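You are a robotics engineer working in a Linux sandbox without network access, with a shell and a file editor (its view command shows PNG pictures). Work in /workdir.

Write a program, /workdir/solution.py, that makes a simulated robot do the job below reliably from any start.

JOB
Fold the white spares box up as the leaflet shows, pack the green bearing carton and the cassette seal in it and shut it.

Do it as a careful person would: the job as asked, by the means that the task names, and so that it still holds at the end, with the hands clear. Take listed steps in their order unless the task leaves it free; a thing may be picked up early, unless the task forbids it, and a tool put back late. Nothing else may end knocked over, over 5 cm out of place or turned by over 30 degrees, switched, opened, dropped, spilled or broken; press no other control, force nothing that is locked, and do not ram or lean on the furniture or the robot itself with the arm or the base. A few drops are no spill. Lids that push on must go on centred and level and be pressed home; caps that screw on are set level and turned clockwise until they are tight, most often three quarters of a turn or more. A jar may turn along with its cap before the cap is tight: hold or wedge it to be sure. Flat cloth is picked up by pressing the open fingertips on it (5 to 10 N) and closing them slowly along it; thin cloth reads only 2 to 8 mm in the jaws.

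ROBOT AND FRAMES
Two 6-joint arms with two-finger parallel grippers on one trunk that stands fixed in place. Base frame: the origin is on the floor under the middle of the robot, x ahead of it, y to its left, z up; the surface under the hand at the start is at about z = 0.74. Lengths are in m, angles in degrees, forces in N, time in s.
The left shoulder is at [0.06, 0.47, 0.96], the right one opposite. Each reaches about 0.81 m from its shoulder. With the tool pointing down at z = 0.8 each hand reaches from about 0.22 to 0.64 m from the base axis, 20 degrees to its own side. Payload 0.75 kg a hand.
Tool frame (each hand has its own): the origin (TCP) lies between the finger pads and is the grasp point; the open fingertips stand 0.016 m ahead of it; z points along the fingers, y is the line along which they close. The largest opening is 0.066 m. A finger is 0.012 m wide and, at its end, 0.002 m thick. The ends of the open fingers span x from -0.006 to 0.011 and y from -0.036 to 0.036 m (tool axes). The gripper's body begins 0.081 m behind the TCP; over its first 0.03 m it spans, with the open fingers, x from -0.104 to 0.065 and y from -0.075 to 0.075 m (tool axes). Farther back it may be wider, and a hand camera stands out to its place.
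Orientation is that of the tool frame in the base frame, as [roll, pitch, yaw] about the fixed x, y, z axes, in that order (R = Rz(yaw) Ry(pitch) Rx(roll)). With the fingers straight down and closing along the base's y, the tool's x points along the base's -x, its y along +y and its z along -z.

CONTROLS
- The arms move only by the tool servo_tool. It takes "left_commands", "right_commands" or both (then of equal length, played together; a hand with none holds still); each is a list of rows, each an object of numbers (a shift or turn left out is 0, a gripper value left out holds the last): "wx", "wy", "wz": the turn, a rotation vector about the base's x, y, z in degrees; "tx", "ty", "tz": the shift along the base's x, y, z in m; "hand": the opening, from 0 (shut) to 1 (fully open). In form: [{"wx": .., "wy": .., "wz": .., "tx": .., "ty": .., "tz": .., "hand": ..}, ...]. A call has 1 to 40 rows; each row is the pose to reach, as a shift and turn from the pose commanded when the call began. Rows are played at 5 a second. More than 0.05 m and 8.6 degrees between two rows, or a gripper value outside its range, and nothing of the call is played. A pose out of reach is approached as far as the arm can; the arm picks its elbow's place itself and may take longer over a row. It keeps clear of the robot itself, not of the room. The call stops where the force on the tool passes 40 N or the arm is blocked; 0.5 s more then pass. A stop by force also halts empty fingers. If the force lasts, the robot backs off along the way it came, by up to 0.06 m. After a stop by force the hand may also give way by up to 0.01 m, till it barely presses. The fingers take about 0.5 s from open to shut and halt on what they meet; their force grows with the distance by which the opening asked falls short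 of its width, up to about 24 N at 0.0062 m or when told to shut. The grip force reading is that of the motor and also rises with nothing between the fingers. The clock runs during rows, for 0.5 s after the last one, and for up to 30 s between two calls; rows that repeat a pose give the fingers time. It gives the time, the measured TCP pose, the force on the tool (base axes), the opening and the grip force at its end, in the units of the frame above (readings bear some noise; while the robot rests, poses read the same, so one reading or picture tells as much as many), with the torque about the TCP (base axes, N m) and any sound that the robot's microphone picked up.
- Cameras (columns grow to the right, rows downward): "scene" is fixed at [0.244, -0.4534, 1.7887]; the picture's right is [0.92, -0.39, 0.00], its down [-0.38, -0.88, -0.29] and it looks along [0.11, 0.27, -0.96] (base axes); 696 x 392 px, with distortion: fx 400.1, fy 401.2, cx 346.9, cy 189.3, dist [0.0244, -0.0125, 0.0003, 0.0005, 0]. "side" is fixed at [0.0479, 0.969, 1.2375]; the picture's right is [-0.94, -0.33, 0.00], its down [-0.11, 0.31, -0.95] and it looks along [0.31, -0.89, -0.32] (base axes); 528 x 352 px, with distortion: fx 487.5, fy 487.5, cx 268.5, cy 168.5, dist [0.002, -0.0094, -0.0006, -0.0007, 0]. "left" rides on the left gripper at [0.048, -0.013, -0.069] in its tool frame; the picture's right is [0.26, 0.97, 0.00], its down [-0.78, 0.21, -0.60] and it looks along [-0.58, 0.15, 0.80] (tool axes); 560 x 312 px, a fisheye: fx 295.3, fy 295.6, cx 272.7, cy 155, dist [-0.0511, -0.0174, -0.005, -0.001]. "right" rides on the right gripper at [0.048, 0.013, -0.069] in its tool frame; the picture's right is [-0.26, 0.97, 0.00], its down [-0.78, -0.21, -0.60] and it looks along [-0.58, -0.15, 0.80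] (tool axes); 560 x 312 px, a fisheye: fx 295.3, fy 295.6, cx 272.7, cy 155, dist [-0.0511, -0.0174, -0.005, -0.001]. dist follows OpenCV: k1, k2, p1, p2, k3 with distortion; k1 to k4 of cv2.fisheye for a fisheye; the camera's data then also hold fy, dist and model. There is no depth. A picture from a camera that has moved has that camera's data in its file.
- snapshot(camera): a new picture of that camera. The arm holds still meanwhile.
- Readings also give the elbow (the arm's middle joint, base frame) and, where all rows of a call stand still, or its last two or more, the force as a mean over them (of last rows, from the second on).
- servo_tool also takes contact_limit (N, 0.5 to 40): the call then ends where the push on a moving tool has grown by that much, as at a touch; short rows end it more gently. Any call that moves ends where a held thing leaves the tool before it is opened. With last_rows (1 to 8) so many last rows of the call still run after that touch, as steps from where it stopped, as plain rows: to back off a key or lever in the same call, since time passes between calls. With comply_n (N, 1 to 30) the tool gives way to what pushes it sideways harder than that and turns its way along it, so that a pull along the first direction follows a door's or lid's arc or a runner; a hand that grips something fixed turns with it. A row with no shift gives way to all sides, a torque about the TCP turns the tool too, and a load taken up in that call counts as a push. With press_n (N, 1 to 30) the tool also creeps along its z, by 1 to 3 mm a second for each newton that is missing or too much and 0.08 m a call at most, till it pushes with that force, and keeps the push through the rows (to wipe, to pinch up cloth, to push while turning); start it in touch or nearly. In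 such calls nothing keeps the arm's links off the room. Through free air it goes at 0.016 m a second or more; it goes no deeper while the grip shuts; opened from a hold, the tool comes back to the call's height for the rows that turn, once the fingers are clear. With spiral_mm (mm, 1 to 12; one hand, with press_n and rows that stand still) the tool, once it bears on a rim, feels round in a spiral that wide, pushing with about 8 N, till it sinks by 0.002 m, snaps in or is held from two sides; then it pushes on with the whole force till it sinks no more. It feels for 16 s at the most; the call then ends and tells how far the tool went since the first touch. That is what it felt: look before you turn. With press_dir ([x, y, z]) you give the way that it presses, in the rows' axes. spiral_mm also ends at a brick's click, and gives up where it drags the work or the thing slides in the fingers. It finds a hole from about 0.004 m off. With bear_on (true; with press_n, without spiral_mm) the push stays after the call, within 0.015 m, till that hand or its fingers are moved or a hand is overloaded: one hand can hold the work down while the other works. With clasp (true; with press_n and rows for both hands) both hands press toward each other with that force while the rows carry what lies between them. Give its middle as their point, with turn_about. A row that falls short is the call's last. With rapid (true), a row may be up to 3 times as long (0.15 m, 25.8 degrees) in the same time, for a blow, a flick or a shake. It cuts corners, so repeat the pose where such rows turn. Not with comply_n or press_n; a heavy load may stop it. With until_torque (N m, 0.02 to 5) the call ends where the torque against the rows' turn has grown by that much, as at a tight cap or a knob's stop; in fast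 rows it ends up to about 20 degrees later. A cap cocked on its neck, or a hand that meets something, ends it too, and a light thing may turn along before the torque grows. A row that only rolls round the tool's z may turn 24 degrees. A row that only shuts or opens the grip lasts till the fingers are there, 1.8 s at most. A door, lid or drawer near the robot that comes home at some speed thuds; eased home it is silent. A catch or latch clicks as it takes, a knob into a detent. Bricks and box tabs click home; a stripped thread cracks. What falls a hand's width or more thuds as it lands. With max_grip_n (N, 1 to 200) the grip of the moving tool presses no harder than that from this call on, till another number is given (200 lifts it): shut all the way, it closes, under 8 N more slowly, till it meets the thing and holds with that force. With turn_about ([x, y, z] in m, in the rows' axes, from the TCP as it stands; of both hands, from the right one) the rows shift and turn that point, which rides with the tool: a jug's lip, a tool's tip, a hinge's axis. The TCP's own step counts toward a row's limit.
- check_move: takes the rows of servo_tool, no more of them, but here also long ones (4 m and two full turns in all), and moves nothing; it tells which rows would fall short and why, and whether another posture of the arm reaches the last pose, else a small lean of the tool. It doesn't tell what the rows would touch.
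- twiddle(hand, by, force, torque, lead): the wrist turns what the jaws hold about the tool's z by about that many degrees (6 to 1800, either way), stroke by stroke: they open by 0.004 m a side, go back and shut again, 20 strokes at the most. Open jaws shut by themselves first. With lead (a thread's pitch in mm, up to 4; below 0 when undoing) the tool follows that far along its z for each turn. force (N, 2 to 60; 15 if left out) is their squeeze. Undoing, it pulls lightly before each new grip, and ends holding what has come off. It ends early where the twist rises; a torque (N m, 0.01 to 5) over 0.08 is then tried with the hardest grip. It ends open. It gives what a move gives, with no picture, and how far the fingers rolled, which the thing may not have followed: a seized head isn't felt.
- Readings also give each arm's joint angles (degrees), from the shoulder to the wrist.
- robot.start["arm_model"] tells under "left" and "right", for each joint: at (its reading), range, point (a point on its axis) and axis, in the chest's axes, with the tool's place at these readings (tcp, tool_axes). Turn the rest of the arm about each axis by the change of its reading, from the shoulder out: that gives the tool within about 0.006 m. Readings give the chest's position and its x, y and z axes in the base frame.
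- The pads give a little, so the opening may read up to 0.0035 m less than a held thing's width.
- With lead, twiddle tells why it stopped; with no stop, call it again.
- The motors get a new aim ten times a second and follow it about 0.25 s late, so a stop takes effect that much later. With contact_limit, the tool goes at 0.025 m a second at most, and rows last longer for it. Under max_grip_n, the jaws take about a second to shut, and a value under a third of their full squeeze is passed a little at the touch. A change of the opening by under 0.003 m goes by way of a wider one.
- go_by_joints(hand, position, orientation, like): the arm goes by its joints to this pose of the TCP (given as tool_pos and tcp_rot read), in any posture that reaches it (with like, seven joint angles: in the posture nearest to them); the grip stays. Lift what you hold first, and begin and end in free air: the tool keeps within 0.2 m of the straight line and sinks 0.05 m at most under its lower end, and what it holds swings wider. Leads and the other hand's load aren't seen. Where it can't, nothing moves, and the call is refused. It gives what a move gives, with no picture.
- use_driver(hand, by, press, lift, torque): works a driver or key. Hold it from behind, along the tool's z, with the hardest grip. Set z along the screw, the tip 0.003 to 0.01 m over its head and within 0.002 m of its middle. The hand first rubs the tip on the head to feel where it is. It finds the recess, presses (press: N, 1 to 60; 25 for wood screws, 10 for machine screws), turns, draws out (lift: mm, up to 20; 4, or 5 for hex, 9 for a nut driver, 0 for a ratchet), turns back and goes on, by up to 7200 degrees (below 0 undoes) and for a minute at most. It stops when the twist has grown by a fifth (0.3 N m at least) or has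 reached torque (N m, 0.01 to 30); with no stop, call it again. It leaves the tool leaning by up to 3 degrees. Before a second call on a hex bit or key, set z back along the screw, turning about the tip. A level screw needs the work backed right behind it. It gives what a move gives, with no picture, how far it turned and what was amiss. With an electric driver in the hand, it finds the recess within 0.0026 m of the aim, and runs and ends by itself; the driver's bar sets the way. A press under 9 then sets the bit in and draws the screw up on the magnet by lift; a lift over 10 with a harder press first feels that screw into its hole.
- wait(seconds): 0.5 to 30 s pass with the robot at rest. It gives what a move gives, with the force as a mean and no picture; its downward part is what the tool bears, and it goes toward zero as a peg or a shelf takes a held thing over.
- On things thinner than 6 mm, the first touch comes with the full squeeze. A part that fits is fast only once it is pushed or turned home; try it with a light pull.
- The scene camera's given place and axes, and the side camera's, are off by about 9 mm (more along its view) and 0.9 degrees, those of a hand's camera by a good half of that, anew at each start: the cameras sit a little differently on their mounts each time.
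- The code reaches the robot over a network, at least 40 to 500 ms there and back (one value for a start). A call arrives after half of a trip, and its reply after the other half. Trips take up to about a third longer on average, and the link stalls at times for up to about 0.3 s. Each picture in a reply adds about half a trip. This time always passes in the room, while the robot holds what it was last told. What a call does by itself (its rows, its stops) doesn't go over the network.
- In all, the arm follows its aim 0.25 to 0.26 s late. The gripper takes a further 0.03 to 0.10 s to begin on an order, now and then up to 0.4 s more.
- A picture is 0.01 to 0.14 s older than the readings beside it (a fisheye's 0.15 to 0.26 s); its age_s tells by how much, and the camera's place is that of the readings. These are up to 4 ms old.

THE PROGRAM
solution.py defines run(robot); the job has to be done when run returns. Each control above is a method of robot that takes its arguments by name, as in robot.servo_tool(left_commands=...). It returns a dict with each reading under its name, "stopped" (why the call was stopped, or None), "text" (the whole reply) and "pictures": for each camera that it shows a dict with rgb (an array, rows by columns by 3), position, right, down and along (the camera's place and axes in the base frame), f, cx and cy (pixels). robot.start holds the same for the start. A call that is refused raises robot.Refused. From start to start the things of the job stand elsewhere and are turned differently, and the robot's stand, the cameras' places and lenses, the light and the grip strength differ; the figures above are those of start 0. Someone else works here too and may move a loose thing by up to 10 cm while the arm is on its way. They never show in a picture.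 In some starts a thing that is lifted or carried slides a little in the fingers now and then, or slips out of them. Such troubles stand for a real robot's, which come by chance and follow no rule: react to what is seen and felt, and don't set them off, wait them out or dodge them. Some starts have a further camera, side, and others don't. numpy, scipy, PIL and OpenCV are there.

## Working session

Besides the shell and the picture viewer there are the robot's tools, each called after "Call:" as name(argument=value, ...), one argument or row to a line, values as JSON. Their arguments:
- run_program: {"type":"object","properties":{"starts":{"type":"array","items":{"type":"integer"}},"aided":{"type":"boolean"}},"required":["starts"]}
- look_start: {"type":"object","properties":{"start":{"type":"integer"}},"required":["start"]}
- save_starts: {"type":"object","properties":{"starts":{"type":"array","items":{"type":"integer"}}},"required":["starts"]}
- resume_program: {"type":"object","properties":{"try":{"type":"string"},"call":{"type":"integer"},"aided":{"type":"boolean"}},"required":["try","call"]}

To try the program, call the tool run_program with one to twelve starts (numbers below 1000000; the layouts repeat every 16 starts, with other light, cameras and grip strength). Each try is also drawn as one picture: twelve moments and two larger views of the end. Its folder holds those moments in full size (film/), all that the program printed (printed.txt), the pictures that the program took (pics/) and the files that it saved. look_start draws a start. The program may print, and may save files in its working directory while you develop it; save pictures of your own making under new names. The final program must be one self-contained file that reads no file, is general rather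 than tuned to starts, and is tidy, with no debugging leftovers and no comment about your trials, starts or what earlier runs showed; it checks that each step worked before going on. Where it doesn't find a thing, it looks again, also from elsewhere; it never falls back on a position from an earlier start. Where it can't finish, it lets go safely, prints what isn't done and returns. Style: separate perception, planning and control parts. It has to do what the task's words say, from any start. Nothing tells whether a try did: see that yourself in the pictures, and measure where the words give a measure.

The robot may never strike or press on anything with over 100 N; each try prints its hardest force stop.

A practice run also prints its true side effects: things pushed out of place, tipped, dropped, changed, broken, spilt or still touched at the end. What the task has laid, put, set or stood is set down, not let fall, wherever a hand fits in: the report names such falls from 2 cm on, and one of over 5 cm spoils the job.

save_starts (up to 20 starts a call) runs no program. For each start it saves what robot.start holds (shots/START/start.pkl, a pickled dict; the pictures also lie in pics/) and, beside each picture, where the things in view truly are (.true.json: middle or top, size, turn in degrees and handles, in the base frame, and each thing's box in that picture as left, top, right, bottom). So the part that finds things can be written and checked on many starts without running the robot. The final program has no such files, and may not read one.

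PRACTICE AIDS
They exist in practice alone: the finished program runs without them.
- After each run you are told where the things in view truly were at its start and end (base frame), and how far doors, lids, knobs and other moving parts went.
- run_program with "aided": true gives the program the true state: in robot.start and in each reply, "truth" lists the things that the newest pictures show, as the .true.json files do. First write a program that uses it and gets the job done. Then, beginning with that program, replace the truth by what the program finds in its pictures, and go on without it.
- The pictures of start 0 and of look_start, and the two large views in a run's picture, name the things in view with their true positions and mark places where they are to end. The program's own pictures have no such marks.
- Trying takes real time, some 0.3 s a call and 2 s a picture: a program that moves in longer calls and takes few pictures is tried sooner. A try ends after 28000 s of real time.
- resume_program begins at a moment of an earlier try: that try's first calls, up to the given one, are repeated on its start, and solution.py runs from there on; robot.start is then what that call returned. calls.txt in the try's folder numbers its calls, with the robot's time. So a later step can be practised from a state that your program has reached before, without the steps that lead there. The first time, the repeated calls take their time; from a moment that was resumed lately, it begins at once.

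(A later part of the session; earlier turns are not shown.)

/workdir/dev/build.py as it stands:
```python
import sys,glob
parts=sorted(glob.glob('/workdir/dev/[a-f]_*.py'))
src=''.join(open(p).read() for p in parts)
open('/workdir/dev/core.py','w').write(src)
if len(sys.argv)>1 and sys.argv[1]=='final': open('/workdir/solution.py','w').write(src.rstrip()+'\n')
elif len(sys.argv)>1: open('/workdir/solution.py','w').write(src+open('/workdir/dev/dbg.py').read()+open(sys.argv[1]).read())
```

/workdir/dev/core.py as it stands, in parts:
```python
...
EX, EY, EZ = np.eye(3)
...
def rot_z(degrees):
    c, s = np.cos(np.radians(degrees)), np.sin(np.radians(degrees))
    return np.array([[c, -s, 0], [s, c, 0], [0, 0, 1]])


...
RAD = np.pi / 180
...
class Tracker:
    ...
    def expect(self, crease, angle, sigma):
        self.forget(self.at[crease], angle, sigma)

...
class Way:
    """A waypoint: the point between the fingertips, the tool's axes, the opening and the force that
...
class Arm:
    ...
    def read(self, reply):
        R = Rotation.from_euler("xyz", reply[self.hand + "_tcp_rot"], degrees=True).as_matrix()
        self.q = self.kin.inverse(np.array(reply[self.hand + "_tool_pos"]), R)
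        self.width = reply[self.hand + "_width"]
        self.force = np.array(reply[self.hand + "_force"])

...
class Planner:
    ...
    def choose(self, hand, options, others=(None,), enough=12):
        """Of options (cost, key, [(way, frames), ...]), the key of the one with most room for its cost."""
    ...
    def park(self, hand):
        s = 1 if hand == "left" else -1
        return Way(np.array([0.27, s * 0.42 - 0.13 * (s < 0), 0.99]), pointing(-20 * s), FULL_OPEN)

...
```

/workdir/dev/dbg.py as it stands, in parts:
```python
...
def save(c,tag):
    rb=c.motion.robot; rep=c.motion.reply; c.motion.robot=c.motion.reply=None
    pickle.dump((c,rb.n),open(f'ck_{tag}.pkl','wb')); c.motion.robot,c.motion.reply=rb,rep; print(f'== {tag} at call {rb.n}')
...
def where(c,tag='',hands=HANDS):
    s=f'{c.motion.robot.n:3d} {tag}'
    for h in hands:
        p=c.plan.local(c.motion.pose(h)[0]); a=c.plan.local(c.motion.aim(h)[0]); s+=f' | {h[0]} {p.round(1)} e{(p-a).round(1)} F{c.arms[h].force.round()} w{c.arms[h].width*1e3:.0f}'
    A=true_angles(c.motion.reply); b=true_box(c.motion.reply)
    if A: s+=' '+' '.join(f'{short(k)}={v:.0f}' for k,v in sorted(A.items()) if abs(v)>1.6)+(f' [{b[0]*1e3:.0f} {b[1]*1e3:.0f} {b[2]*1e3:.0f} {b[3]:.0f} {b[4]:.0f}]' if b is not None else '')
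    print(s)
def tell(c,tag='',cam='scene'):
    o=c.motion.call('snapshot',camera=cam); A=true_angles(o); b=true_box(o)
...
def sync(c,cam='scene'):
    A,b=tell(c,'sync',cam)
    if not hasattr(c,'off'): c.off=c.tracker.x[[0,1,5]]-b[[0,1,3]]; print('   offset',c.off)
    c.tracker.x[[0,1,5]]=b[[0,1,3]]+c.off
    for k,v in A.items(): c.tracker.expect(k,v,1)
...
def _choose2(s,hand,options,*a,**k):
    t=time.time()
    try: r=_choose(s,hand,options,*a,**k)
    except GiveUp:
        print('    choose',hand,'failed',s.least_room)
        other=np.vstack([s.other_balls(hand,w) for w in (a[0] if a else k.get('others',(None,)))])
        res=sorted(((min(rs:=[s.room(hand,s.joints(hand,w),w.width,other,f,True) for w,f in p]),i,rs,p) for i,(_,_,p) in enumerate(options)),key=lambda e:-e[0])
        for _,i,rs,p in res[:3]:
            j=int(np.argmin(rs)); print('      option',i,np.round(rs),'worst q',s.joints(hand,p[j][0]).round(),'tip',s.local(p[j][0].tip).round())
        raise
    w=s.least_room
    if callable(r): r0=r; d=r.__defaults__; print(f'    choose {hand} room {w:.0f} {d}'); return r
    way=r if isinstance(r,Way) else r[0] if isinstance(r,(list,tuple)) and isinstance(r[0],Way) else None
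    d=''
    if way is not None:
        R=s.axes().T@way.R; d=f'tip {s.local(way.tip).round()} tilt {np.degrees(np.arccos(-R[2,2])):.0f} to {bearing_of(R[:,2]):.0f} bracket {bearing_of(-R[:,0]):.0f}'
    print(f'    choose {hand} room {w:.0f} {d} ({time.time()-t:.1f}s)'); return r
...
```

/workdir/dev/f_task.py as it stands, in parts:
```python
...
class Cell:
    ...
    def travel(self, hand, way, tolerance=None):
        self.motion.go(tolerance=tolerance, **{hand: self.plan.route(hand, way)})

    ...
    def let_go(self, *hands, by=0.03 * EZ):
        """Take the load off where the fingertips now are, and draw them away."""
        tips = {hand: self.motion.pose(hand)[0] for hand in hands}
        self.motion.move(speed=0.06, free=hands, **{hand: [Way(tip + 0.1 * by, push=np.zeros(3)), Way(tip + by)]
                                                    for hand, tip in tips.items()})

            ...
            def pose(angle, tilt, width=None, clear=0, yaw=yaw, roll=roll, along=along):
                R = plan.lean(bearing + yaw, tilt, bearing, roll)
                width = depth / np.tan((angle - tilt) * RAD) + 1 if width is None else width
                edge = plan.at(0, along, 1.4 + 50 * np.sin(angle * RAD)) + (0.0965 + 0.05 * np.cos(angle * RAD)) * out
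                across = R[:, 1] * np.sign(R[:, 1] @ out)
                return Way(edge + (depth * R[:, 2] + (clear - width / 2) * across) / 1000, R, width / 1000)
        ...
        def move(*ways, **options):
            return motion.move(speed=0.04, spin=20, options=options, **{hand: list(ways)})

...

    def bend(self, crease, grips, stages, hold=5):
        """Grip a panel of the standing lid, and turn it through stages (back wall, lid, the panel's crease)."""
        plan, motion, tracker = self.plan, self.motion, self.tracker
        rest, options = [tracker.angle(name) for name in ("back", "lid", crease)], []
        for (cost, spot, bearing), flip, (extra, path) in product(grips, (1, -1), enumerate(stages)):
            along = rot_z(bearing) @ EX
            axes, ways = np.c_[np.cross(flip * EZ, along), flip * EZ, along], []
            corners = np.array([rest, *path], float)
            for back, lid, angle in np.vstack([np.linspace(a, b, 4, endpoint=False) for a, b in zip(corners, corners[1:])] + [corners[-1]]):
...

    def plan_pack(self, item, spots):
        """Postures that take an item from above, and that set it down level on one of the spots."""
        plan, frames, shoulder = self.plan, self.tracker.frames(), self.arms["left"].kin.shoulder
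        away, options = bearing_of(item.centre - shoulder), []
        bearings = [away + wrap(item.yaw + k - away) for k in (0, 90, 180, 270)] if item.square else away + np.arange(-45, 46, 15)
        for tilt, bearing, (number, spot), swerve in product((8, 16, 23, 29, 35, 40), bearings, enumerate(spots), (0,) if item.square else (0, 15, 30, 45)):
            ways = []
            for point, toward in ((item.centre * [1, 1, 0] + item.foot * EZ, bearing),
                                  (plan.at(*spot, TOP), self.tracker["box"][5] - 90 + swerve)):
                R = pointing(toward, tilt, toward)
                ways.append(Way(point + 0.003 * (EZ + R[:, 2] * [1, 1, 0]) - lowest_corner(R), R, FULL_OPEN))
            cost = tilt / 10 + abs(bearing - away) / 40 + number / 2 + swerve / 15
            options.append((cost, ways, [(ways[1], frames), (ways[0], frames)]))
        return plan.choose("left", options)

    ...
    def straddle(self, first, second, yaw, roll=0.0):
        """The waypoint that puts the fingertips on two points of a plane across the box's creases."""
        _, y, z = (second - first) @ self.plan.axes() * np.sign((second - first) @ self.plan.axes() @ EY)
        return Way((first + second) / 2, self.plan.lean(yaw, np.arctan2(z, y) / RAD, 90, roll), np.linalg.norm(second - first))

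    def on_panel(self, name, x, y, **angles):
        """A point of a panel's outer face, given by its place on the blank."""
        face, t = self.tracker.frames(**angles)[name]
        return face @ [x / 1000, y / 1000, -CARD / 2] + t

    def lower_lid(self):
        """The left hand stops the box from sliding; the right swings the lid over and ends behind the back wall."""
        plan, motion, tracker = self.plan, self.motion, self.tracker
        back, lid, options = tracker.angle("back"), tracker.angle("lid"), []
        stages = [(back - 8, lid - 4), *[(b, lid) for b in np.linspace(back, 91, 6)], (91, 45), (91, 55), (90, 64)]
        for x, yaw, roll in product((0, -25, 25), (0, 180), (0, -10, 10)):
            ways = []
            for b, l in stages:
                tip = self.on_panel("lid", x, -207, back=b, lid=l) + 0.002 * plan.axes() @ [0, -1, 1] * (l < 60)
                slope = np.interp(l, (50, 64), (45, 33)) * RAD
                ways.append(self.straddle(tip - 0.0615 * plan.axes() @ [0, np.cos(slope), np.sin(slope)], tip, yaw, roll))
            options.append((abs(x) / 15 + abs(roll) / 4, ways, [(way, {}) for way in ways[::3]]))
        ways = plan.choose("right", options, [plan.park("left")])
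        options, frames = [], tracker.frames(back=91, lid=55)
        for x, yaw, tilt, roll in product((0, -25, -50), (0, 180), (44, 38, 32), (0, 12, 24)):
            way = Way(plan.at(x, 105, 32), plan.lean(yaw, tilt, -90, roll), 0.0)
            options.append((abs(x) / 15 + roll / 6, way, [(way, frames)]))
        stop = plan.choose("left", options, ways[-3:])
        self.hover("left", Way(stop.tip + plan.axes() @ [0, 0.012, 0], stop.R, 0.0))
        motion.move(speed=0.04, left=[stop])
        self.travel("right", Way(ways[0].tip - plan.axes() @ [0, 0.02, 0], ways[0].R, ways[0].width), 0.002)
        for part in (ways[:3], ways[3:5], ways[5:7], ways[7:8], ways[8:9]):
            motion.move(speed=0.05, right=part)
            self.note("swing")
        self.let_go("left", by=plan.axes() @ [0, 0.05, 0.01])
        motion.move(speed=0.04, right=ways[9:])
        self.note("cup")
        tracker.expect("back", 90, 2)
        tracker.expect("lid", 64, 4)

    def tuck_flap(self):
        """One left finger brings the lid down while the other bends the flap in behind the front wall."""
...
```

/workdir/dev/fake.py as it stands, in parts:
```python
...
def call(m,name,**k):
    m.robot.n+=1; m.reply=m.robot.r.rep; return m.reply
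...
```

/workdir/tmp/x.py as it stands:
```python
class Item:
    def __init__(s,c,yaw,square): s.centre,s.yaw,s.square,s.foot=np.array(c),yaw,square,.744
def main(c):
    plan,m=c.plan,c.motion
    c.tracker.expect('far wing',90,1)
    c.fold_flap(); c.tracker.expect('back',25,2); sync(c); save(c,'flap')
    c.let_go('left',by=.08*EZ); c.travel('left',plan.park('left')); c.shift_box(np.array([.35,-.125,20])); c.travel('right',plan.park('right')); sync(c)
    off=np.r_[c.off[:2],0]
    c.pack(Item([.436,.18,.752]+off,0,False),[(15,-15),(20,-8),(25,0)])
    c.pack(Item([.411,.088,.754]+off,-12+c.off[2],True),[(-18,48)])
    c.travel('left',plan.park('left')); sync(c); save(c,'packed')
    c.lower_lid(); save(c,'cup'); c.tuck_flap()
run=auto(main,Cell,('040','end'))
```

Call:
resume_program(
  try="040_start11",
  call=332,
  aided=true,
)

```text
start 11: the program ran to its end; ended at 986 s after 61 calls; force stops 0; side effects: spares box front is still touched; spares box lid is still touched; spares box flap is still touched; picture: runs/041_start11/film.png
truly, at the start (base frame, m): white spares box middle [0.476, -0.253, 0.741], turned 171.0 degrees; green bearing carton middle [0.411, 0.088, 0.754], turned -12.0 degrees; white spares box inside top [0.475, -0.254, 0.743], turned 171.0 degrees; cassette seal middle [0.436, 0.18, 0.752], turned 165.0 degrees; white spares box back wall middle [0.455, -0.378, 0.741], turned to -0.0 degrees (shut 90.0, open 0.0); white spares box right side middle [0.356, -0.233, 0.741], turned to 0.0 degrees (shut 90.0, open 0.0); white spares box right back ear middle [0.335, -0.357, 0.741], turned to 0.0 degrees (shut 90.0, open 0.0); white spares box left side middle [0.596, -0.273, 0.741], turned to 0.0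 degrees (shut 90.0, open 0.0); white spares box left back ear middle [0.575, -0.397, 0.741], turned to 0.0 degrees (shut 90.0, open 0.0); white spares box lid middle [0.435, -0.498, 0.741], turned to 0.0 degrees (shut 90.0, open 0.0); white spares box front wall middle [0.496, -0.128, 0.741], turned to -0.0 degrees (shut 90.0, open 0.0); blue order tray middle [0.423, 0.134, 0.746], turned -15.0 degrees; white spares box right lid wing middle [0.324, -0.483, 0.741], turned to 0.0 degrees (shut 90.0, open 0.0); white spares box right front ear middle [0.377, -0.107, 0.741], turned to -0.0 degrees (shut 90.0, open 0.0); white spares box wall top middle [0.501, -0.1, 0.741], turned to -0.0 degrees (shut 90.0, open 0.0); white spares box left lid wing middle [0.545, -0.519, 0.741], turned to 0.0 degrees (shut 90.0, open 0.0)
truly, at the end (base frame, m): white spares box middle [0.316, -0.105, 0.741], turned -131.0 degrees; green bearing carton middle [0.27, -0.087, 0.753], turned -41.0 degrees; cassette seal middle [0.338, -0.103, 0.751], turned -153.0 degrees; white spares box lid middle [0.361, -0.145, 0.831], turned to 102.6 degrees (shut 90.0, open 0.0); white spares box wall top middle [0.242, -0.041, 0.792], turned to 74.5 degrees (shut 90.0, open 0.0); white spares box back wall middle [0.407, -0.185, 0.758], turned to 41.8 degrees (shut 90.0, open 0.0); white spares box lid flap middle [0.291, -0.084, 0.901], turned to -8.1 degrees (shut 90.0, open 0.0); white spares box inner wall middle [0.245, -0.043, 0.769], turned to 104.4 degrees (shut 90.0, open 0.0); white spares box right lid wing middle [0.291, -0.204, 0.817], turned to 95.2 degrees (shut 90.0, open 0.0); white spares box front wall middle [0.239, -0.038, 0.767], turned to 89.7 degrees (shut 90.0, open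 0.0); white spares box right back ear middle [0.308, -0.222, 0.767], turned to 172.0 degrees (shut 90.0, open 0.0); white spares box left side middle [0.38, -0.032, 0.767], turned to 88.5 degrees (shut 90.0, open 0.0); white spares box left lid wing middle [0.41, -0.068, 0.817], turned to 95.1 degrees (shut 90.0, open 0.0); white spares box left back ear middle [0.43, -0.082, 0.767], turned to 172.0 degrees (shut 90.0, open 0.0); white spares box right side middle [0.252, -0.178, 0.767], turned to 88.5 degrees (shut 90.0, open 0.0); blue order tray middle [0.426, 0.16, 0.746], turned -18.0 degrees
truly, parts that move: white spares box back wall turns from 90 (shut) to 0 (open) degrees: -0 at the start, -0 to 49.5 on the way, 41.8 at the end; white spares box right side turns from 90 (shut) to 0 (open) degrees: 0 at the start, 0 to 88.7 on the way, 88.5 at the end; white spares box right back ear turns from 90 (shut) to 0 (open) degrees: 0 at the start, 0 to 172 on the way, 172 at the end; white spares box left side turns from 90 (shut) to 0 (open) degrees: 0 at the start, 0 to 88.5 on the way, 88.5 at the end; white spares box left back ear turns from 90 (shut) to 0 (open) degrees: 0 at the start, 0 to 172 on the way, 172 at the end; white spares box lid turns from 90 (shut) to 0 (open) degrees: 0 at the start, 0 to 111.5 on the way, 102.6 at the end; white spares box front wall turns from 90 (shut) to 0 (open) degrees: -0 at the start, -0 to 90.5 on the way, 89.7 at the end; white spares box right lid wing turns from 90 (shut) to 0 (open) degrees: 0 at the start, 0 to 147.8 on the way, 95.2 at the end
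   83.2] e[  7.7 -31.1   3.2] F[  4. -15.  16.] w63 back=44 far=88 fbe=117 fw=90 flap=52 front=90 inner=104 lid=74 near=88 nbe=121 nw=89 rim=75 [356 -122 741 24 0]
381 swing | l [  4.5 106.1  29.7] e[ 4.5  1.1 -2.3] F[-2.  7.  4.] w0 | r [  13.7 -125.8   83.2] e[ 13.7 -40.   11.9] F[  0. -20.  26.] w63 back=45 far=88 fbe=122 fw=90 flap=52 front=90 inner=104 lid=74 near=88 nbe=126 nw=89 rim=75 [359 -119 741 25 0]
382 swing | l [  5.1 106.5  29.3] e[ 5.1  1.5 -2.7] F[-2.  8.  6.] w0 | r [  18.1 -125.5   84.9] e[ 18.1 -44.4  19.3] F[  1. -23.  27.] w63 back=46 far=88 fbe=127 fw=91 flap=52 front=90 inner=104 lid=73 near=88 nbe=132 nw=90 rim=75 [361 -118 741 26 0]
384 cup | l [  6.9 158.6  40.8] e[1.8 2.1 1.5] F[ 4. -6. -5.] w0 | r [  7.2 -92.8  67.4] e[  7.2 -14.3   6.9] F[-2. -6.  6.] w62 back=43 far=88 fbe=100 fw=91 flap=52 front=90 inner=104 lid=74 near=88 nbe=101 nw=90 rim=75 [340 -72 741 22 0]
== cup at call 384
    choose left room 6 tip [-20.  79. 105.] tilt 20 to -4 bracket -0 (0.0s)
388 tuck | l [-15.4  76.7 109.5] e[ 4.6 -2.1  4.6] F[-3.  6.  3.] w57 | r [ 11.3 -88.3  71.1] e[11.3 -9.9 10.6] F[ 0. -2.  2.] w62 back=27 far=88 fbe=169 fw=96 flap=-40 front=90 inner=104 lid=108 near=88 nbe=170 nw=95 rim=74 [316 -112 741 48 0]
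389 tuck | l [-16.8  75.4 101. ] e[ 3.2 -0.8  0.5] F[  4. -14.  -3.] w53 | r [ 10.2 -82.3  72.4] e[10.2 -3.9 11.9] F[ 1. -3.  4.] w62 back=25 far=88 fbe=170 fw=96 flap=-24 front=90 inner=104 lid=112 near=88 nbe=171 nw=94 rim=74 [317 -112 741 48 0]
390 tuck | l [-17.8  66.4 101. ] e[ 2.2 -5.3  4. ] F[  3. -12.  -4.] w46 | r [  8.5 -71.3  75.3] e[ 8.5  7.1 14.8] F[ 2. -5.  3.] w62 back=34 far=88 fbe=171 fw=95 flap=-30 front=90 inner=104 lid=105 near=88 nbe=172 nw=94 rim=74 [316 -107 741 49 0]
391 tuck | l [-22.1  61.2  98.4] e[-2.1 -6.9  5.7] F[  2. -12.  -6.] w40 | r [  7.  -65.6  76.7] e[ 6.9 12.8 16.2] F[-0. -5.  5.] w62 back=39 far=88 fbe=171 fw=95 flap=-26 front=90 inner=104 lid=102 near=88 nbe=172 nw=94 rim=74 [316 -106 741 49 0]
392 tuck | l [-22.4  64.8  85.9] e[-2.4 -6.4  8.2] F[ 2. -7. -3.] w40 | r [  6.2 -64.1  76.8] e[ 6.1 14.3 16.3] F[ 0. -4.  4.] w62 back=40 far=88 fbe=172 fw=95 flap=-12 front=90 inner=104 lid=102 near=88 nbe=172 nw=95 rim=74 [316 -106 741 49 0]
393 tuck | l [-22.9  68.4  75. ] e[-2.9 -4.9  6.3] F[-1. -1.  3.] w42 | r [  5.4 -62.6  76.9] e[ 5.4 15.9 16.5] F[ 0. -4.  4.] w62 back=42 far=88 fbe=172 fw=95 flap=-8 front=90 inner=104 lid=103 near=88 nbe=172 nw=95 rim=74 [316 -105 741 49 0]
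== end at call 393
```

```bash
cd /workdir; cut -c1-260 runs/041_start11/printed.txt | sed -e 's/far=8[89] //; s/ffe=90 //; s/front=90 //; s/near=8[89] //; s/nfe=90 //' | head -36
```

```text
    choose right room 12 tip [   0. -282.  246.] tilt 47 to 90 bracket -0 (0.0s)
334 grip | r [  -0.6 -240.9  207.7] e[-0.6  0.6 -0.6] F[ 3. -2.  3.] w2 back=28 fbe=82 fw=90 flap=-20 inner=103 lid=35 nbe=85 nw=88 rim=76 [382 -134 741 11 0]
335 bend | r [  -0.8 -195.2  233. ] e[-0.8  5.1  0.7] F[-7. -3. -4.] w2 back=42 fbe=85 fw=90 flap=24 inner=103 lid=32 nbe=85 nw=88 rim=76 [382 -134 741 11 0]
336 bend | r [  -0.2 -262.5  186. ] e[-0.2  2.8  1.2] F[2. 1. 4.] w2 back=22 fbe=79 fw=90 flap=63 inner=103 lid=31 nbe=85 nw=88 rim=76 [382 -134 741 11 0]
337 bend | r [   0.5 -285.9  155.6] e[0.5 0.7 1.9] F[4. 1. 3.] w2 back=13 fbe=76 fw=90 flap=91 inner=103 lid=30 nbe=85 nw=88 rim=76 [382 -134 741 11 0]
338 held | r [  -0.5 -286.4  154.3] e[-0.5  0.2  0.6] F[1. 0. 2.] w2 back=13 fbe=76 fw=90 flap=92 inner=103 lid=30 nbe=85 nw=88 rim=76 [381 -134 741 11 0]
339 open | r [   0.7 -222.3  212.4] e[0.7 0.1 1.7] F[ 0. -0. -5.] w35 back=18 fbe=77 fw=90 flap=54 inner=103 lid=41 nbe=85 nw=88 rim=76 [381 -134 741 11 0]
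340 free | r [   0.4 -192.4  259.6] e[-0.2  0.2  0.9] F[-6. -6. -3.] w35 back=18 fbe=77 fw=90 flap=52 inner=103 lid=32 nbe=85 nw=88 rim=76 [381 -134 741 11 0]
341 sync TRUE {'back': 17.9, 'far': 88.3, 'fbe': 76.8, 'fw': 89.9, 'flap': 52.2, 'front': 89.6, 'inner': 103.1, 'lid': 32.4, 'near': 88.6, 'nbe': 84.6, 'nw': 88.3, 'rim': 75.8} [ 0.381 -0.134  0.741 11.     0.   ]
== flap at call 341
    choose right room 7 tip [ 97. -20.  19.] tilt 4 to -180 bracket -90 (0.0s)
350 sync TRUE {'back': 17.8, 'fw': 89.8, 'flap': 52.1, 'lid': 30.1, 'nbe': 84.5, 'nw': 88.2} [ 0.348 -0.121  0.741 20.     0.   ]
    choose left room 6 tip [184. 248.  10.] tilt 35 to -88 bracket -88 (0.2s)
352 grip | l [185.2 247.3  10. ] e[ 1.  -0.9  0.3] F[-6.  3.  5.] w51 fbe=77 flap=52 inner=103 lid=30 nw=88 rim=76 [348 -121 741 20 0]
355 over | l [ 17.9 -20.6  82.8] e[ 1.4 -0.2 -0.6] F[-1.  2. -4.] w51 back=18 fbe=77 fw=90 flap=52 inner=103 lid=30 nbe=84 nw=88 rim=76 [348 -121 741 20 0]
356 down | l [ 19.5 -18.6   7.1] e[ 3.1  1.8 -1.4] F[-5. 13.  6.] w51 back=18 fbe=77 fw=90 flap=52 inner=103 lid=30 nbe=84 nw=88 rim=76 [348 -121 741 20 0]
    choose left room 10 tip [134. 173.   8.] tilt 16 to -32 bracket -32 (0.0s)
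362 grip | l [134.9 173.6   7.6] e[ 0.7  0.9 -0.7] F[-2.  1.  6.] w55 back=18 fbe=77 flap=52 inner=103 lid=30 nbe=84 nw=88 rim=76 [347 -122 741 20 0]
365 over | l [-19.1  42.2  81.2] e[-1.1 -0.4 -0.9] F[  8. -17.  -4.] w55 back=18 fbe=77 flap=52 inner=103 lid=30 nbe=84 nw=88 rim=76 [347 -122 741 20 0]
366 down | l [-17.6  45.1   5.7] e[ 0.4  2.6 -1.3] F[-4.  8.  7.] w55 back=18 fbe=77 flap=52 inner=103 lid=30 nbe=84 nw=88 rim=76 [347 -123 741 20 0]
370 sync TRUE {'back': 17.8, 'fw': 89.8, 'flap': 52.1, 'lid': 29.9, 'nbe': 84.4, 'nw': 88.2} [ 0.347 -0.122  0.741 20.     0.   ]
== packed at call 370
    choose right room 3 tip [   0. -220.   21.] tilt 45 to 90 bracket -0 (0.0s)
    choose left room -4 tip [  0. 105.  32.] tilt 32 to -90 bracket 0 (0.0s)
   ! 378 stopped in row 5 (right hand): the arm was blocked (hand on something outside);  []
378 swing | l [  0.6 102.8  31.5] e[ 0.6 -2.2 -0.5] F[ 0. -3. -0.] w0 | r [   2.4 -249.1   25.4] e[0. 0. 0.] F[ 2. -5.  5.] w62 back=14 fbe=76 fw=90 flap=52 inner=104 lid=38 nbe=84 nw=88 rim=75 [352 -127 741 22 0]
379 swing | l [  0.7 103.2  31.3] e[ 0.7 -1.8 -0.7] F[0. 0. 0.] w0 | r [   0.  -159.1   78.3] e[  0.  -10.2  -2.8] F[ 9. -1. -6.] w62 back=20 fbe=77 fw=90 flap=52 inner=104 lid=83 nbe=84 nw=88 rim=75 [352 -127 747 22 3]
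380 swing | l [  2.7 104.9  30.3] e[ 2.7 -0.1 -1.7] F[-1.  5.  3.] w0 | r [   7.7 -128.4   83.2] e[  7.7 -31.1   3.2] F[  4. -15.  16.] w63 back=44 fbe=117 fw=90 flap=52 inner=104 lid=74 nbe=121 nw=89 rim=75 [356 -122 741 24 0]
381 swing | l [  4.5 106.1  29.7] e[ 4.5  1.1 -2.3] F[-2.  7.  4.] w0 | r [  13.7 -125.8   83.2] e[ 13.7 -40.   11.9] F[  0. -20.  26.] w63 back=45 fbe=122 fw=90 flap=52 inner=104 lid=74 nbe=126 nw=89 rim=75 [359 -119 741 25 0]
382 swing | l [  5.1 106.5  29.3] e[ 5.1  1.5 -2.7] F[-2.  8.  6.] w0 | r [  18.1 -125.5   84.9] e[ 18.1 -44.4  19.3] F[  1. -23.  27.] w63 back=46 fbe=127 fw=91 flap=52 inner=104 lid=73 nbe=132 nw=90 rim=75 [361 -118 741 26 0]
384 cup | l [  6.9 158.6  40.8] e[1.8 2.1 1.5] F[ 4. -6. -5.] w0 | r [  7.2 -92.8  67.4] e[  7.2 -14.3   6.9] F[-2. -6.  6.] w62 back=43 fbe=100 fw=91 flap=52 inner=104 lid=74 nbe=101 nw=90 rim=75 [340 -72 741 22 0]
== cup at call 384
    choose left room 6 tip [-20.  79. 105.] tilt 20 to -4 bracket -0 (0.0s)
388 tuck | l [-15.4  76.7 109.5] e[ 4.6 -2.1  4.6] F[-3.  6.  3.] w57 | r [ 11.3 -88.3  71.1] e[11.3 -9.9 10.6] F[ 0. -2.  2.] w62 back=27 fbe=169 fw=96 flap=-40 inner=104 lid=108 nbe=170 nw=95 rim=74 [316 -112 741 48 0]
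389 tuck | l [-16.8  75.4 101. ] e[ 3.2 -0.8  0.5] F[  4. -14.  -3.] w53 | r [ 10.2 -82.3  72.4] e[10.2 -3.9 11.9] F[ 1. -3.  4.] w62 back=25 fbe=170 fw=96 flap=-24 inner=104 lid=112 nbe=171 nw=94 rim=74 [317 -112 741 48 0]
390 tuck | l [-17.8  66.4 101. ] e[ 2.2 -5.3  4. ] F[  3. -12.  -4.] w46 | r [  8.5 -71.3  75.3] e[ 8.5  7.1 14.8] F[ 2. -5.  3.] w62 back=34 fbe=171 fw=95 flap=-30 inner=104 lid=105 nbe=172 nw=94 rim=74 [316 -107 741 49 0]
```

View /workdir/runs/041_start11/film.png

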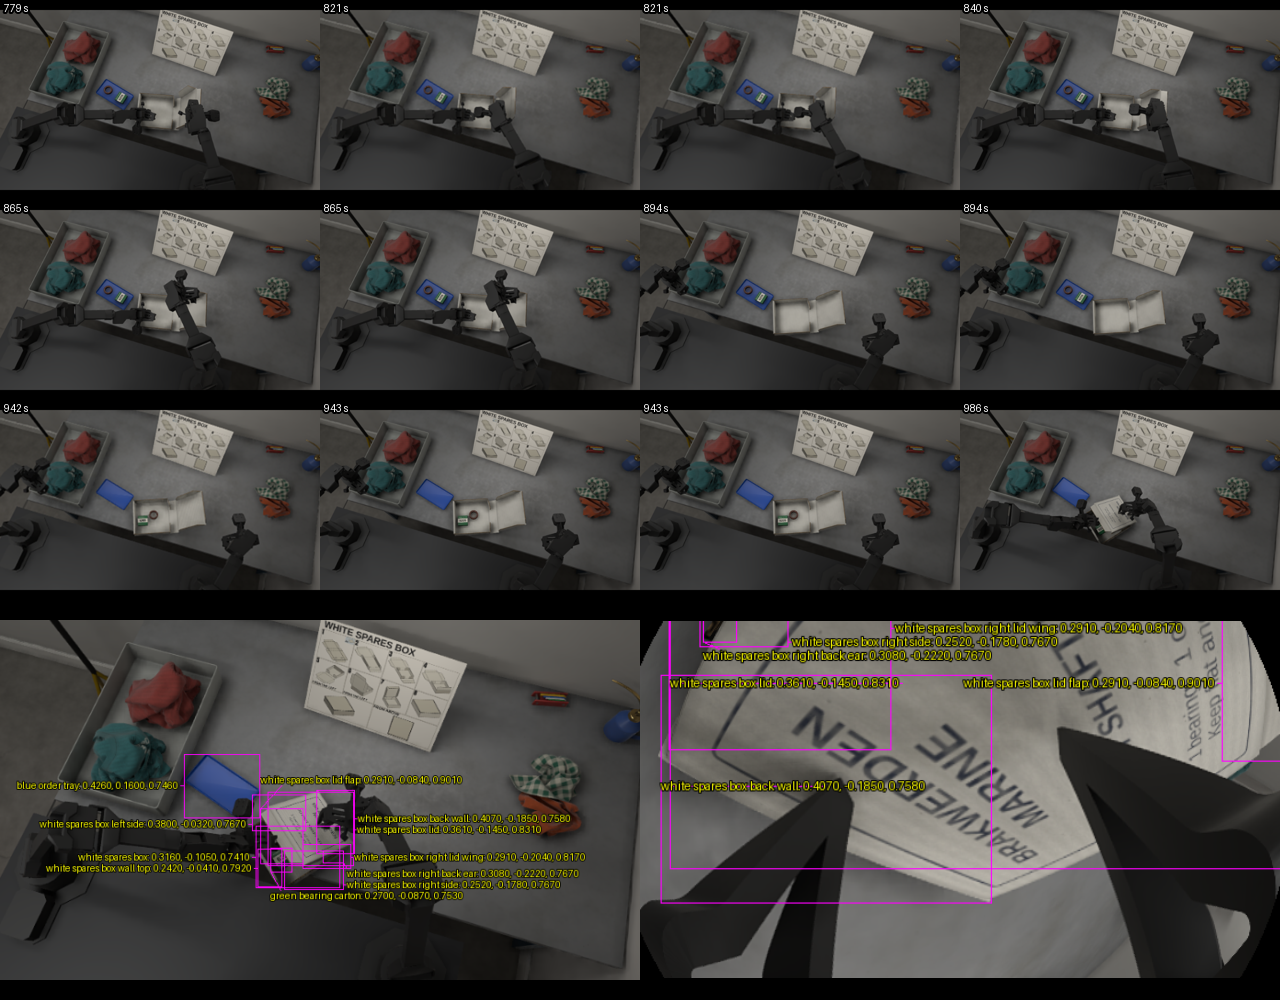

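```bash
cd /workdir; python - <<'EOF'
s=open('dev/f_task.py').read()
a=s.index("    def bend(self"); b=s.index("    def plan_pack(self")
s=s[:a]+'''    def lead(self, crease, grips, courses):
        """Grip a panel of the standing lid, and lead it along one of the courses.

        A course lists stages: the angles of back wall, lid and the panel, the pull along the lid, and a time to hold.
        """
        plan, motion, tracker = self.plan, self.motion, self.tracker
        rest, options = [*(tracker.angle(name) for name in ("back", "lid", crease)), 0, 0], []
        for (cost, spot, bearing), flip, (extra, course) in product(grips, (1, -1), enumerate(courses)):
            along = rot_z(bearing) @ EX
            axes, stages, legs = np.c_[np.cross(flip * EZ, along), flip * EZ, along], np.array([rest, *course], float), []
            for first, last in zip(stages, stages[1:]):
                ways = []
                for back, lid, angle, pull, _ in np.linspace(first, last, 5):
                    frames = tracker.frames(**{"back": back, "lid": lid, crease: angle})
                    face, t = frames[crease]
                    ways.append(Way(face @ [*spot, 0] / 1000 + t, face @ axes, 0.0, -pull * frames["lid"][0][:, 1]))
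                legs.append((ways, last[4]))
            grip = legs[0][0][0]
            outside = Way(grip.tip - 0.055 * grip.R[:, 2], grip.R, 0.036)
            options.append((cost + extra, (outside, legs), [(outside, {})] + [(way, {}) for ways, _ in legs for way in ways[::2]]))
        outside, legs = plan.choose("right", options)
        self.travel("right", outside, 0.003)
        motion.move(speed=0.07, right=[Way(legs[0][0][0].tip), Way(width=0.0), Way(), Way()])
        self.note("grip", ["right"])
        for ways, hold in legs:
            motion.move(speed=0.08, right=ways)
            if hold:
                motion.call("wait", seconds=hold)
            self.note("lead", ["right"])
        motion.move(right=[Way(width=0.035), Way()])
        self.let_go("right", by=-0.055 * motion.pose("right")[1][:, 2])
        self.note("free", ["right"])

    def fold_wing(self, side, angle=158):
        s, rest = 1 if side == "far" else -1, self.tracker.angle(side + " wing")
        grips = [(abs(lean - 28) / 2, (s * (122 - lean / 5), -307), 90 + s * lean) for lean in (20, 28)]
        self.lead(side + " wing", grips, [[(back, lid, max(rest, 30), 1, 0), (back, lid, angle, 2, 10), (back, lid, 90, 0, 0)]
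                                          for back, lid in ((50, 25), (60, 28), (68, 35), (42, 18))])

    def fold_flap(self):
        grips = [(abs(x) / 30 + abs(lean) / 5, (x, -359), 90 + lean) for x in (0, -30, 30) for lean in (0, -15, 15)]
        self.lead("flap", grips, [[(45, 25, 30, 1, 0), (back, 18, 98, 4, 5), (50, 22, 56, 2, 0), (91, 17, back + 4, 4, 6), (52, 25, 54, 0, 0)]
                                  for back in (40, 36, 32, 28, 24)])

'''+s[b:]
a=s.index("        stages = [(back - 8, lid - 4)"); b=s.index("        ways = plan.choose(\"right\", options, [plan.park(\"left\")])\n        options, frames = [], tracker.frames(back=91")
s=s[:a]+'''        stages = [(back - 6, lid - 4), *[(b, lid + (b - back) / 5) for b in np.linspace(back, 92, 6)], (92, 45), (91, 52), (90, 59), (90, 66)]
        for x, yaw, roll in product((0, -25, 25), (0, 180), (0, -10, 10)):
            ways = []
            for b, l in stages:
                tip = self.on_panel("lid", x, -190, back=b, lid=l)
                slope, width = np.interp(l, (52, 66), (47, 36)) * RAD, np.interp(l, (52, 66), (0.066, 0.045))
                ways.append(self.straddle(tip - width * plan.axes() @ [0, np.cos(slope), np.sin(slope)], tip, yaw, roll))
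                ways[-1].push = plan.axes() @ [0, 1, -0.5 * (l > 45)] * np.interp(b, (back, 92), (0, 3))
            options.append((abs(x) / 15 + abs(roll) / 4, ways, [(way, {}) for way in ways[::3]]))
'''+s[b:]
s=s.replace("tracker.frames(back=91, lid=55)","tracker.frames(back=91, lid=52)")
s=s.replace("""        motion.move(speed=0.04, right=ways[9:])
        self.note("cup")""","""        for way in ways[9:]:
            motion.move(speed=0.04, right=[Way(way.tip, way.R, way.width, -4 * EZ)])
            self.note("cup")""")
open('dev/f_task.py','w').write(s)
s=open('dev/dbg.py').read()
s=s.replace("if abs(v)>1.6)+(f' [","if abs(v-SHOWN.get(k,0))>1.6)+(f' [").replace("    print(s)\ndef tell","    SHOWN.update({k:v for k,v in A.items() if abs(v-SHOWN.get(k,0))>1.6}); print(s)\nSHOWN={}\ndef tell")
s=s.replace("else r[0] if isinstance(r,(list,tuple)) and isinstance(r[0],Way)","else r[0] if isinstance(r,(list,tuple)) and isinstance(r[0],Way)")
open('dev/dbg.py','w').write(s)
s=open('tmp/x.py').read()
s=s.replace("c.tracker.expect('back',25,2); sync(c)","[c.tracker.expect(k,v,2) for k,v in (('back',45),('lid',27),('flap',54))]; sync(c)")
s=s.replace("c.lower_lid(); save(c,'cup'); c.tuck_flap()","c.lower_lid(); sync(c); save(c,'cup')")
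s=s.replace("[.35,-.125,20]","[.345,-.135,20]")
open('tmp/x.py','w').write(s)
EOF
python dev/build.py tmp/x.py; python dev/fake.py
```

```text
    choose right room 12 tip [  16. -281.  244.] tilt 49 to 70 bracket -11 (0.3s)
    choose right room 7 tip [ 97. -20.  19.] tilt 4 to 180 bracket 90 (0.0s)
    choose left room 3 tip [194. 261.  10.] tilt 40 to -43 bracket -43 (0.2s)
    choose left room 7 tip [140. 184.   8.] tilt 16 to -32 bracket -32 (0.0s)
    choose right room 12 tip [   0. -182.   42.] tilt 47 to 90 bracket -0 (0.0s)
    choose left room -2 tip [ -0. 105.  32.] tilt 32 to -90 bracket 0 (0.0s)
```

Call:
resume_program(
  try="040_start11",
  call=332,
  aided=true,
)

```text
start 11: the program ran to its end; ended at 989 s after 59 calls; force stops 0; side effects: spares box lid is still touched; picture: runs/042_start11/film.png
truly, at the start (base frame, m): white spares box middle [0.476, -0.253, 0.741], turned 171.0 degrees; green bearing carton middle [0.411, 0.088, 0.754], turned -12.0 degrees; white spares box inside top [0.475, -0.254, 0.743], turned 171.0 degrees; cassette seal middle [0.436, 0.18, 0.752], turned 165.0 degrees; white spares box back wall middle [0.455, -0.378, 0.741], turned to -0.0 degrees (shut 90.0, open 0.0); white spares box right side middle [0.356, -0.233, 0.741], turned to 0.0 degrees (shut 90.0, open 0.0); white spares box right back ear middle [0.335, -0.357, 0.741], turned to 0.0 degrees (shut 90.0, open 0.0); white spares box left side middle [0.596, -0.273, 0.741], turned to 0.0 degrees (shut 90.0, open 0.0); white spares box left back ear middle [0.575, -0.397, 0.741], turned to 0.0 degrees (shut 90.0, open 0.0); white spares box lid middle [0.435, -0.498, 0.741], turned to 0.0 degrees (shut 90.0, open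 0.0); white spares box front wall middle [0.496, -0.128, 0.741], turned to -0.0 degrees (shut 90.0, open 0.0); blue order tray middle [0.423, 0.134, 0.746], turned -15.0 degrees; white spares box right lid wing middle [0.324, -0.483, 0.741], turned to 0.0 degrees (shut 90.0, open 0.0); white spares box right front ear middle [0.377, -0.107, 0.741], turned to -0.0 degrees (shut 90.0, open 0.0); white spares box wall top middle [0.501, -0.1, 0.741], turned to -0.0 degrees (shut 90.0, open 0.0); white spares box left lid wing middle [0.545, -0.519, 0.741], turned to 0.0 degrees (shut 90.0, open 0.0)
truly, at the end (base frame, m): white spares box middle [0.349, -0.136, 0.741], turned -160.0 degrees; cassette seal middle [0.366, -0.143, 0.751], turned 177.0 degrees; white spares box back wall middle [0.383, -0.232, 0.767], turned to 89.5 degrees (shut 90.0, open 0.0); white spares box wall top middle [0.315, -0.043, 0.792], turned to 75.6 degrees (shut 90.0, open 0.0); white spares box lid flap middle [0.314, -0.039, 0.824], turned to 44.1 degrees (shut 90.0, open 0.0); white spares box front wall middle [0.314, -0.04, 0.767], turned to 89.6 degrees (shut 90.0, open 0.0); white spares box right back ear middle [0.317, -0.252, 0.767], turned to 89.6 degrees (shut 90.0, open 0.0); white spares box inner wall middle [0.317, -0.047, 0.769], turned to 103.4 degrees (shut 90.0, open 0.0); white spares box left back ear middle [0.447, -0.205, 0.767], turned to 89.8 degrees (shut 90.0, open 0.0); white spares box lid middle [0.351, -0.143, 0.813], turned to 77.5 degrees (shut 90.0, open 0.0); white spares box right lid wing middle [0.262, -0.168, 0.795], turned to 88.1 degrees (shut 90.0, open 0.0); white spares box left lid wing middle [0.435, -0.105, 0.795], turned to 89.8 degrees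 (shut 90.0, open 0.0); white spares box right side middle [0.257, -0.169, 0.767], turned to 88.5 degrees (shut 90.0, open 0.0); white spares box left side middle [0.44, -0.103, 0.767], turned to 88.5 degrees (shut 90.0, open 0.0); blue order tray middle [0.423, 0.134, 0.746], turned -16.0 degrees; box leaflet middle [0.827, -0.217, 0.873], turned -95.0 degrees
truly, parts that move: white spares box back wall turns from 90 (shut) to 0 (open) degrees: -0 at the start, -0 to 90.5 on the way, 89.5 at the end; white spares box right side turns from 90 (shut) to 0 (open) degrees: 0 at the start, 0 to 88.6 on the way, 88.5 at the end; white spares box right back ear turns from 90 (shut) to 0 (open) degrees: 0 at the start, 0 to 90 on the way, 89.6 at the end; white spares box left side turns from 90 (shut) to 0 (open) degrees: 0 at the start, 0 to 88.5 on the way, 88.5 at the end; white spares box left back ear turns from 90 (shut) to 0 (open) degrees: 0 at the start, 0 to 90 on the way, 89.8 at the end; white spares box lid turns from 90 (shut) to 0 (open) degrees: 0 at the start, 0 to 77.5 on the way, 77.5 at the end; white spares box front wall turns from 90 (shut) to 0 (open) degrees: -0 at the start, -0 to 89.7 on the way, 89.6 at the end; white spares box right lid wing turns from 90 (shut) to 0 (open) degrees: 0 at the start, 0 to 88.3 on the way, 88.1 at the end
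8, 'lid': 31.2, 'nbe': 84.7, 'nw': 88.2} [ 0.346 -0.132  0.741 20.     0.   ]
    choose left room 3 tip [190. 258.  10.] tilt 35 to -88 bracket -88 (0.2s)
357 grip | l [190.8 256.6  10.2] e[ 0.9 -1.4  0.4] F[-5.  1.  3.] w51  [346 -132 741 20 0]
363 over | l [ 15.7 -19.   82. ] e[-0.8  1.5 -1.4] F[ 1. -3.  3.] w51 back=42 [346 -132 741 20 0]
364 down | l [ 16.8 -20.    7. ] e[ 0.3  0.4 -1.4] F[-3.  3.  5.] w51  [346 -133 741 20 0]
    choose left room 7 tip [140. 182.   8.] tilt 16 to -32 bracket -32 (0.0s)
368 grip | l [140.2 183.    6.9] e[ 0.4  0.5 -1.4] F[-0.  1.  6.] w55  [348 -131 741 20 0]
373 over | l [-16.2  42.6  81.9] e[ 1.8  0.1 -0.2] F[ 2. -4. -0.] w55  [348 -131 741 20 0]
374 down | l [-18.2  44.7   4.9] e[-0.2  2.2 -2.1] F[-1.  1.  7.] w55  [348 -131 741 20 0]
378 sync TRUE {'back': 41.1, 'fw': 89.8, 'flap': 51.8, 'lid': 31.1, 'nbe': 84.7, 'nw': 88.2} [ 0.348 -0.131  0.741 20.     0.   ]
== packed at call 378
    choose right room 12 tip [   0. -184.   39.] tilt 47 to 90 bracket -0 (0.0s)
    choose left room -2 tip [  0. 105.  32.] tilt 32 to -90 bracket 0 (0.0s)
383 swing | l [  1.  104.4  31.6] e[ 1.  -0.6 -0.4] F[-2.  5.  3.] w0 | r [   0.4 -158.9   53.4] e[ 0.4  1.7 -1. ] F[ 7. -0. -6.] w66 back=54 lid=36 [349 -135 741 20 0]
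384 swing | l [  1.  104.2  31.6] e[ 1.  -0.8 -0.4] F[-2.  5.  2.] w0 | r [  -0.1 -122.3   62.5] e[-0.1  6.6  1. ] F[ 9.  1. -6.] w66 back=74 fbe=88 lid=46 nbe=88 [349 -135 741 20 0]
385 swing | l [  1.  104.1  31.6] e[ 1.  -0.9 -0.4] F[-2.  5.  2.] w0 | r [ -0.5 -89.1  59.5] e[-0.6  8.1  3.2] F[ 0. -4.  6.] w66 back=89 lid=54 [349 -135 741 20 0]
386 swing | l [  1.1 104.1  31.5] e[ 1.1 -0.9 -0.5] F[-2.  6.  2.] w0 | r [ -0.5 -89.   59.4] e[-0.5  6.4  4.8] F[-1. -5.  9.] w66  [349 -135 741 20 0]
387 swing | l [  1.2 104.2  31.4] e[ 1.2 -0.8 -0.6] F[-3.  8.  2.] w0 | r [ -0.1 -88.6  59.5] e[-0.2  5.   7.8] F[-5. -7. 18.] w66  [349 -135 741 20 0]
389 cup | l [  0.8 155.5  40.2] e[-0.5  1.3 -1.1] F[ 4. -8. -4.] w0 | r [ -3.9 -92.3  49.4] e[-3.9 -1.9 -4.8] F[ 7.  3. -2.] w56 back=86 flap=44 lid=76 [348 -135 741 20 0]
390 cup | l [  0.8 155.5  40.4] e[-0.5  1.3 -1. ] F[ 4. -7. -4.] w0 | r [ -3.8 -89.7  50. ] e[-3.9 -4.2 -5.3] F[ 6.  3. -3.] w46 back=90 [349 -136 741 20 0]
391 sync TRUE {'back': 89.5, 'fbe': 89.8, 'fw': 89.8, 'flap': 44.1, 'front': 89.6, 'inner': 103.4, 'lid': 77.5, 'near': 88.5, 'nbe': 89.6, 'nfe': 89.6, 'nw': 88.1, 'rim': 75.6} [ 0.349 -0.136  0.741 20.     0.   ]
== cup at call 391
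== end at call 391
```

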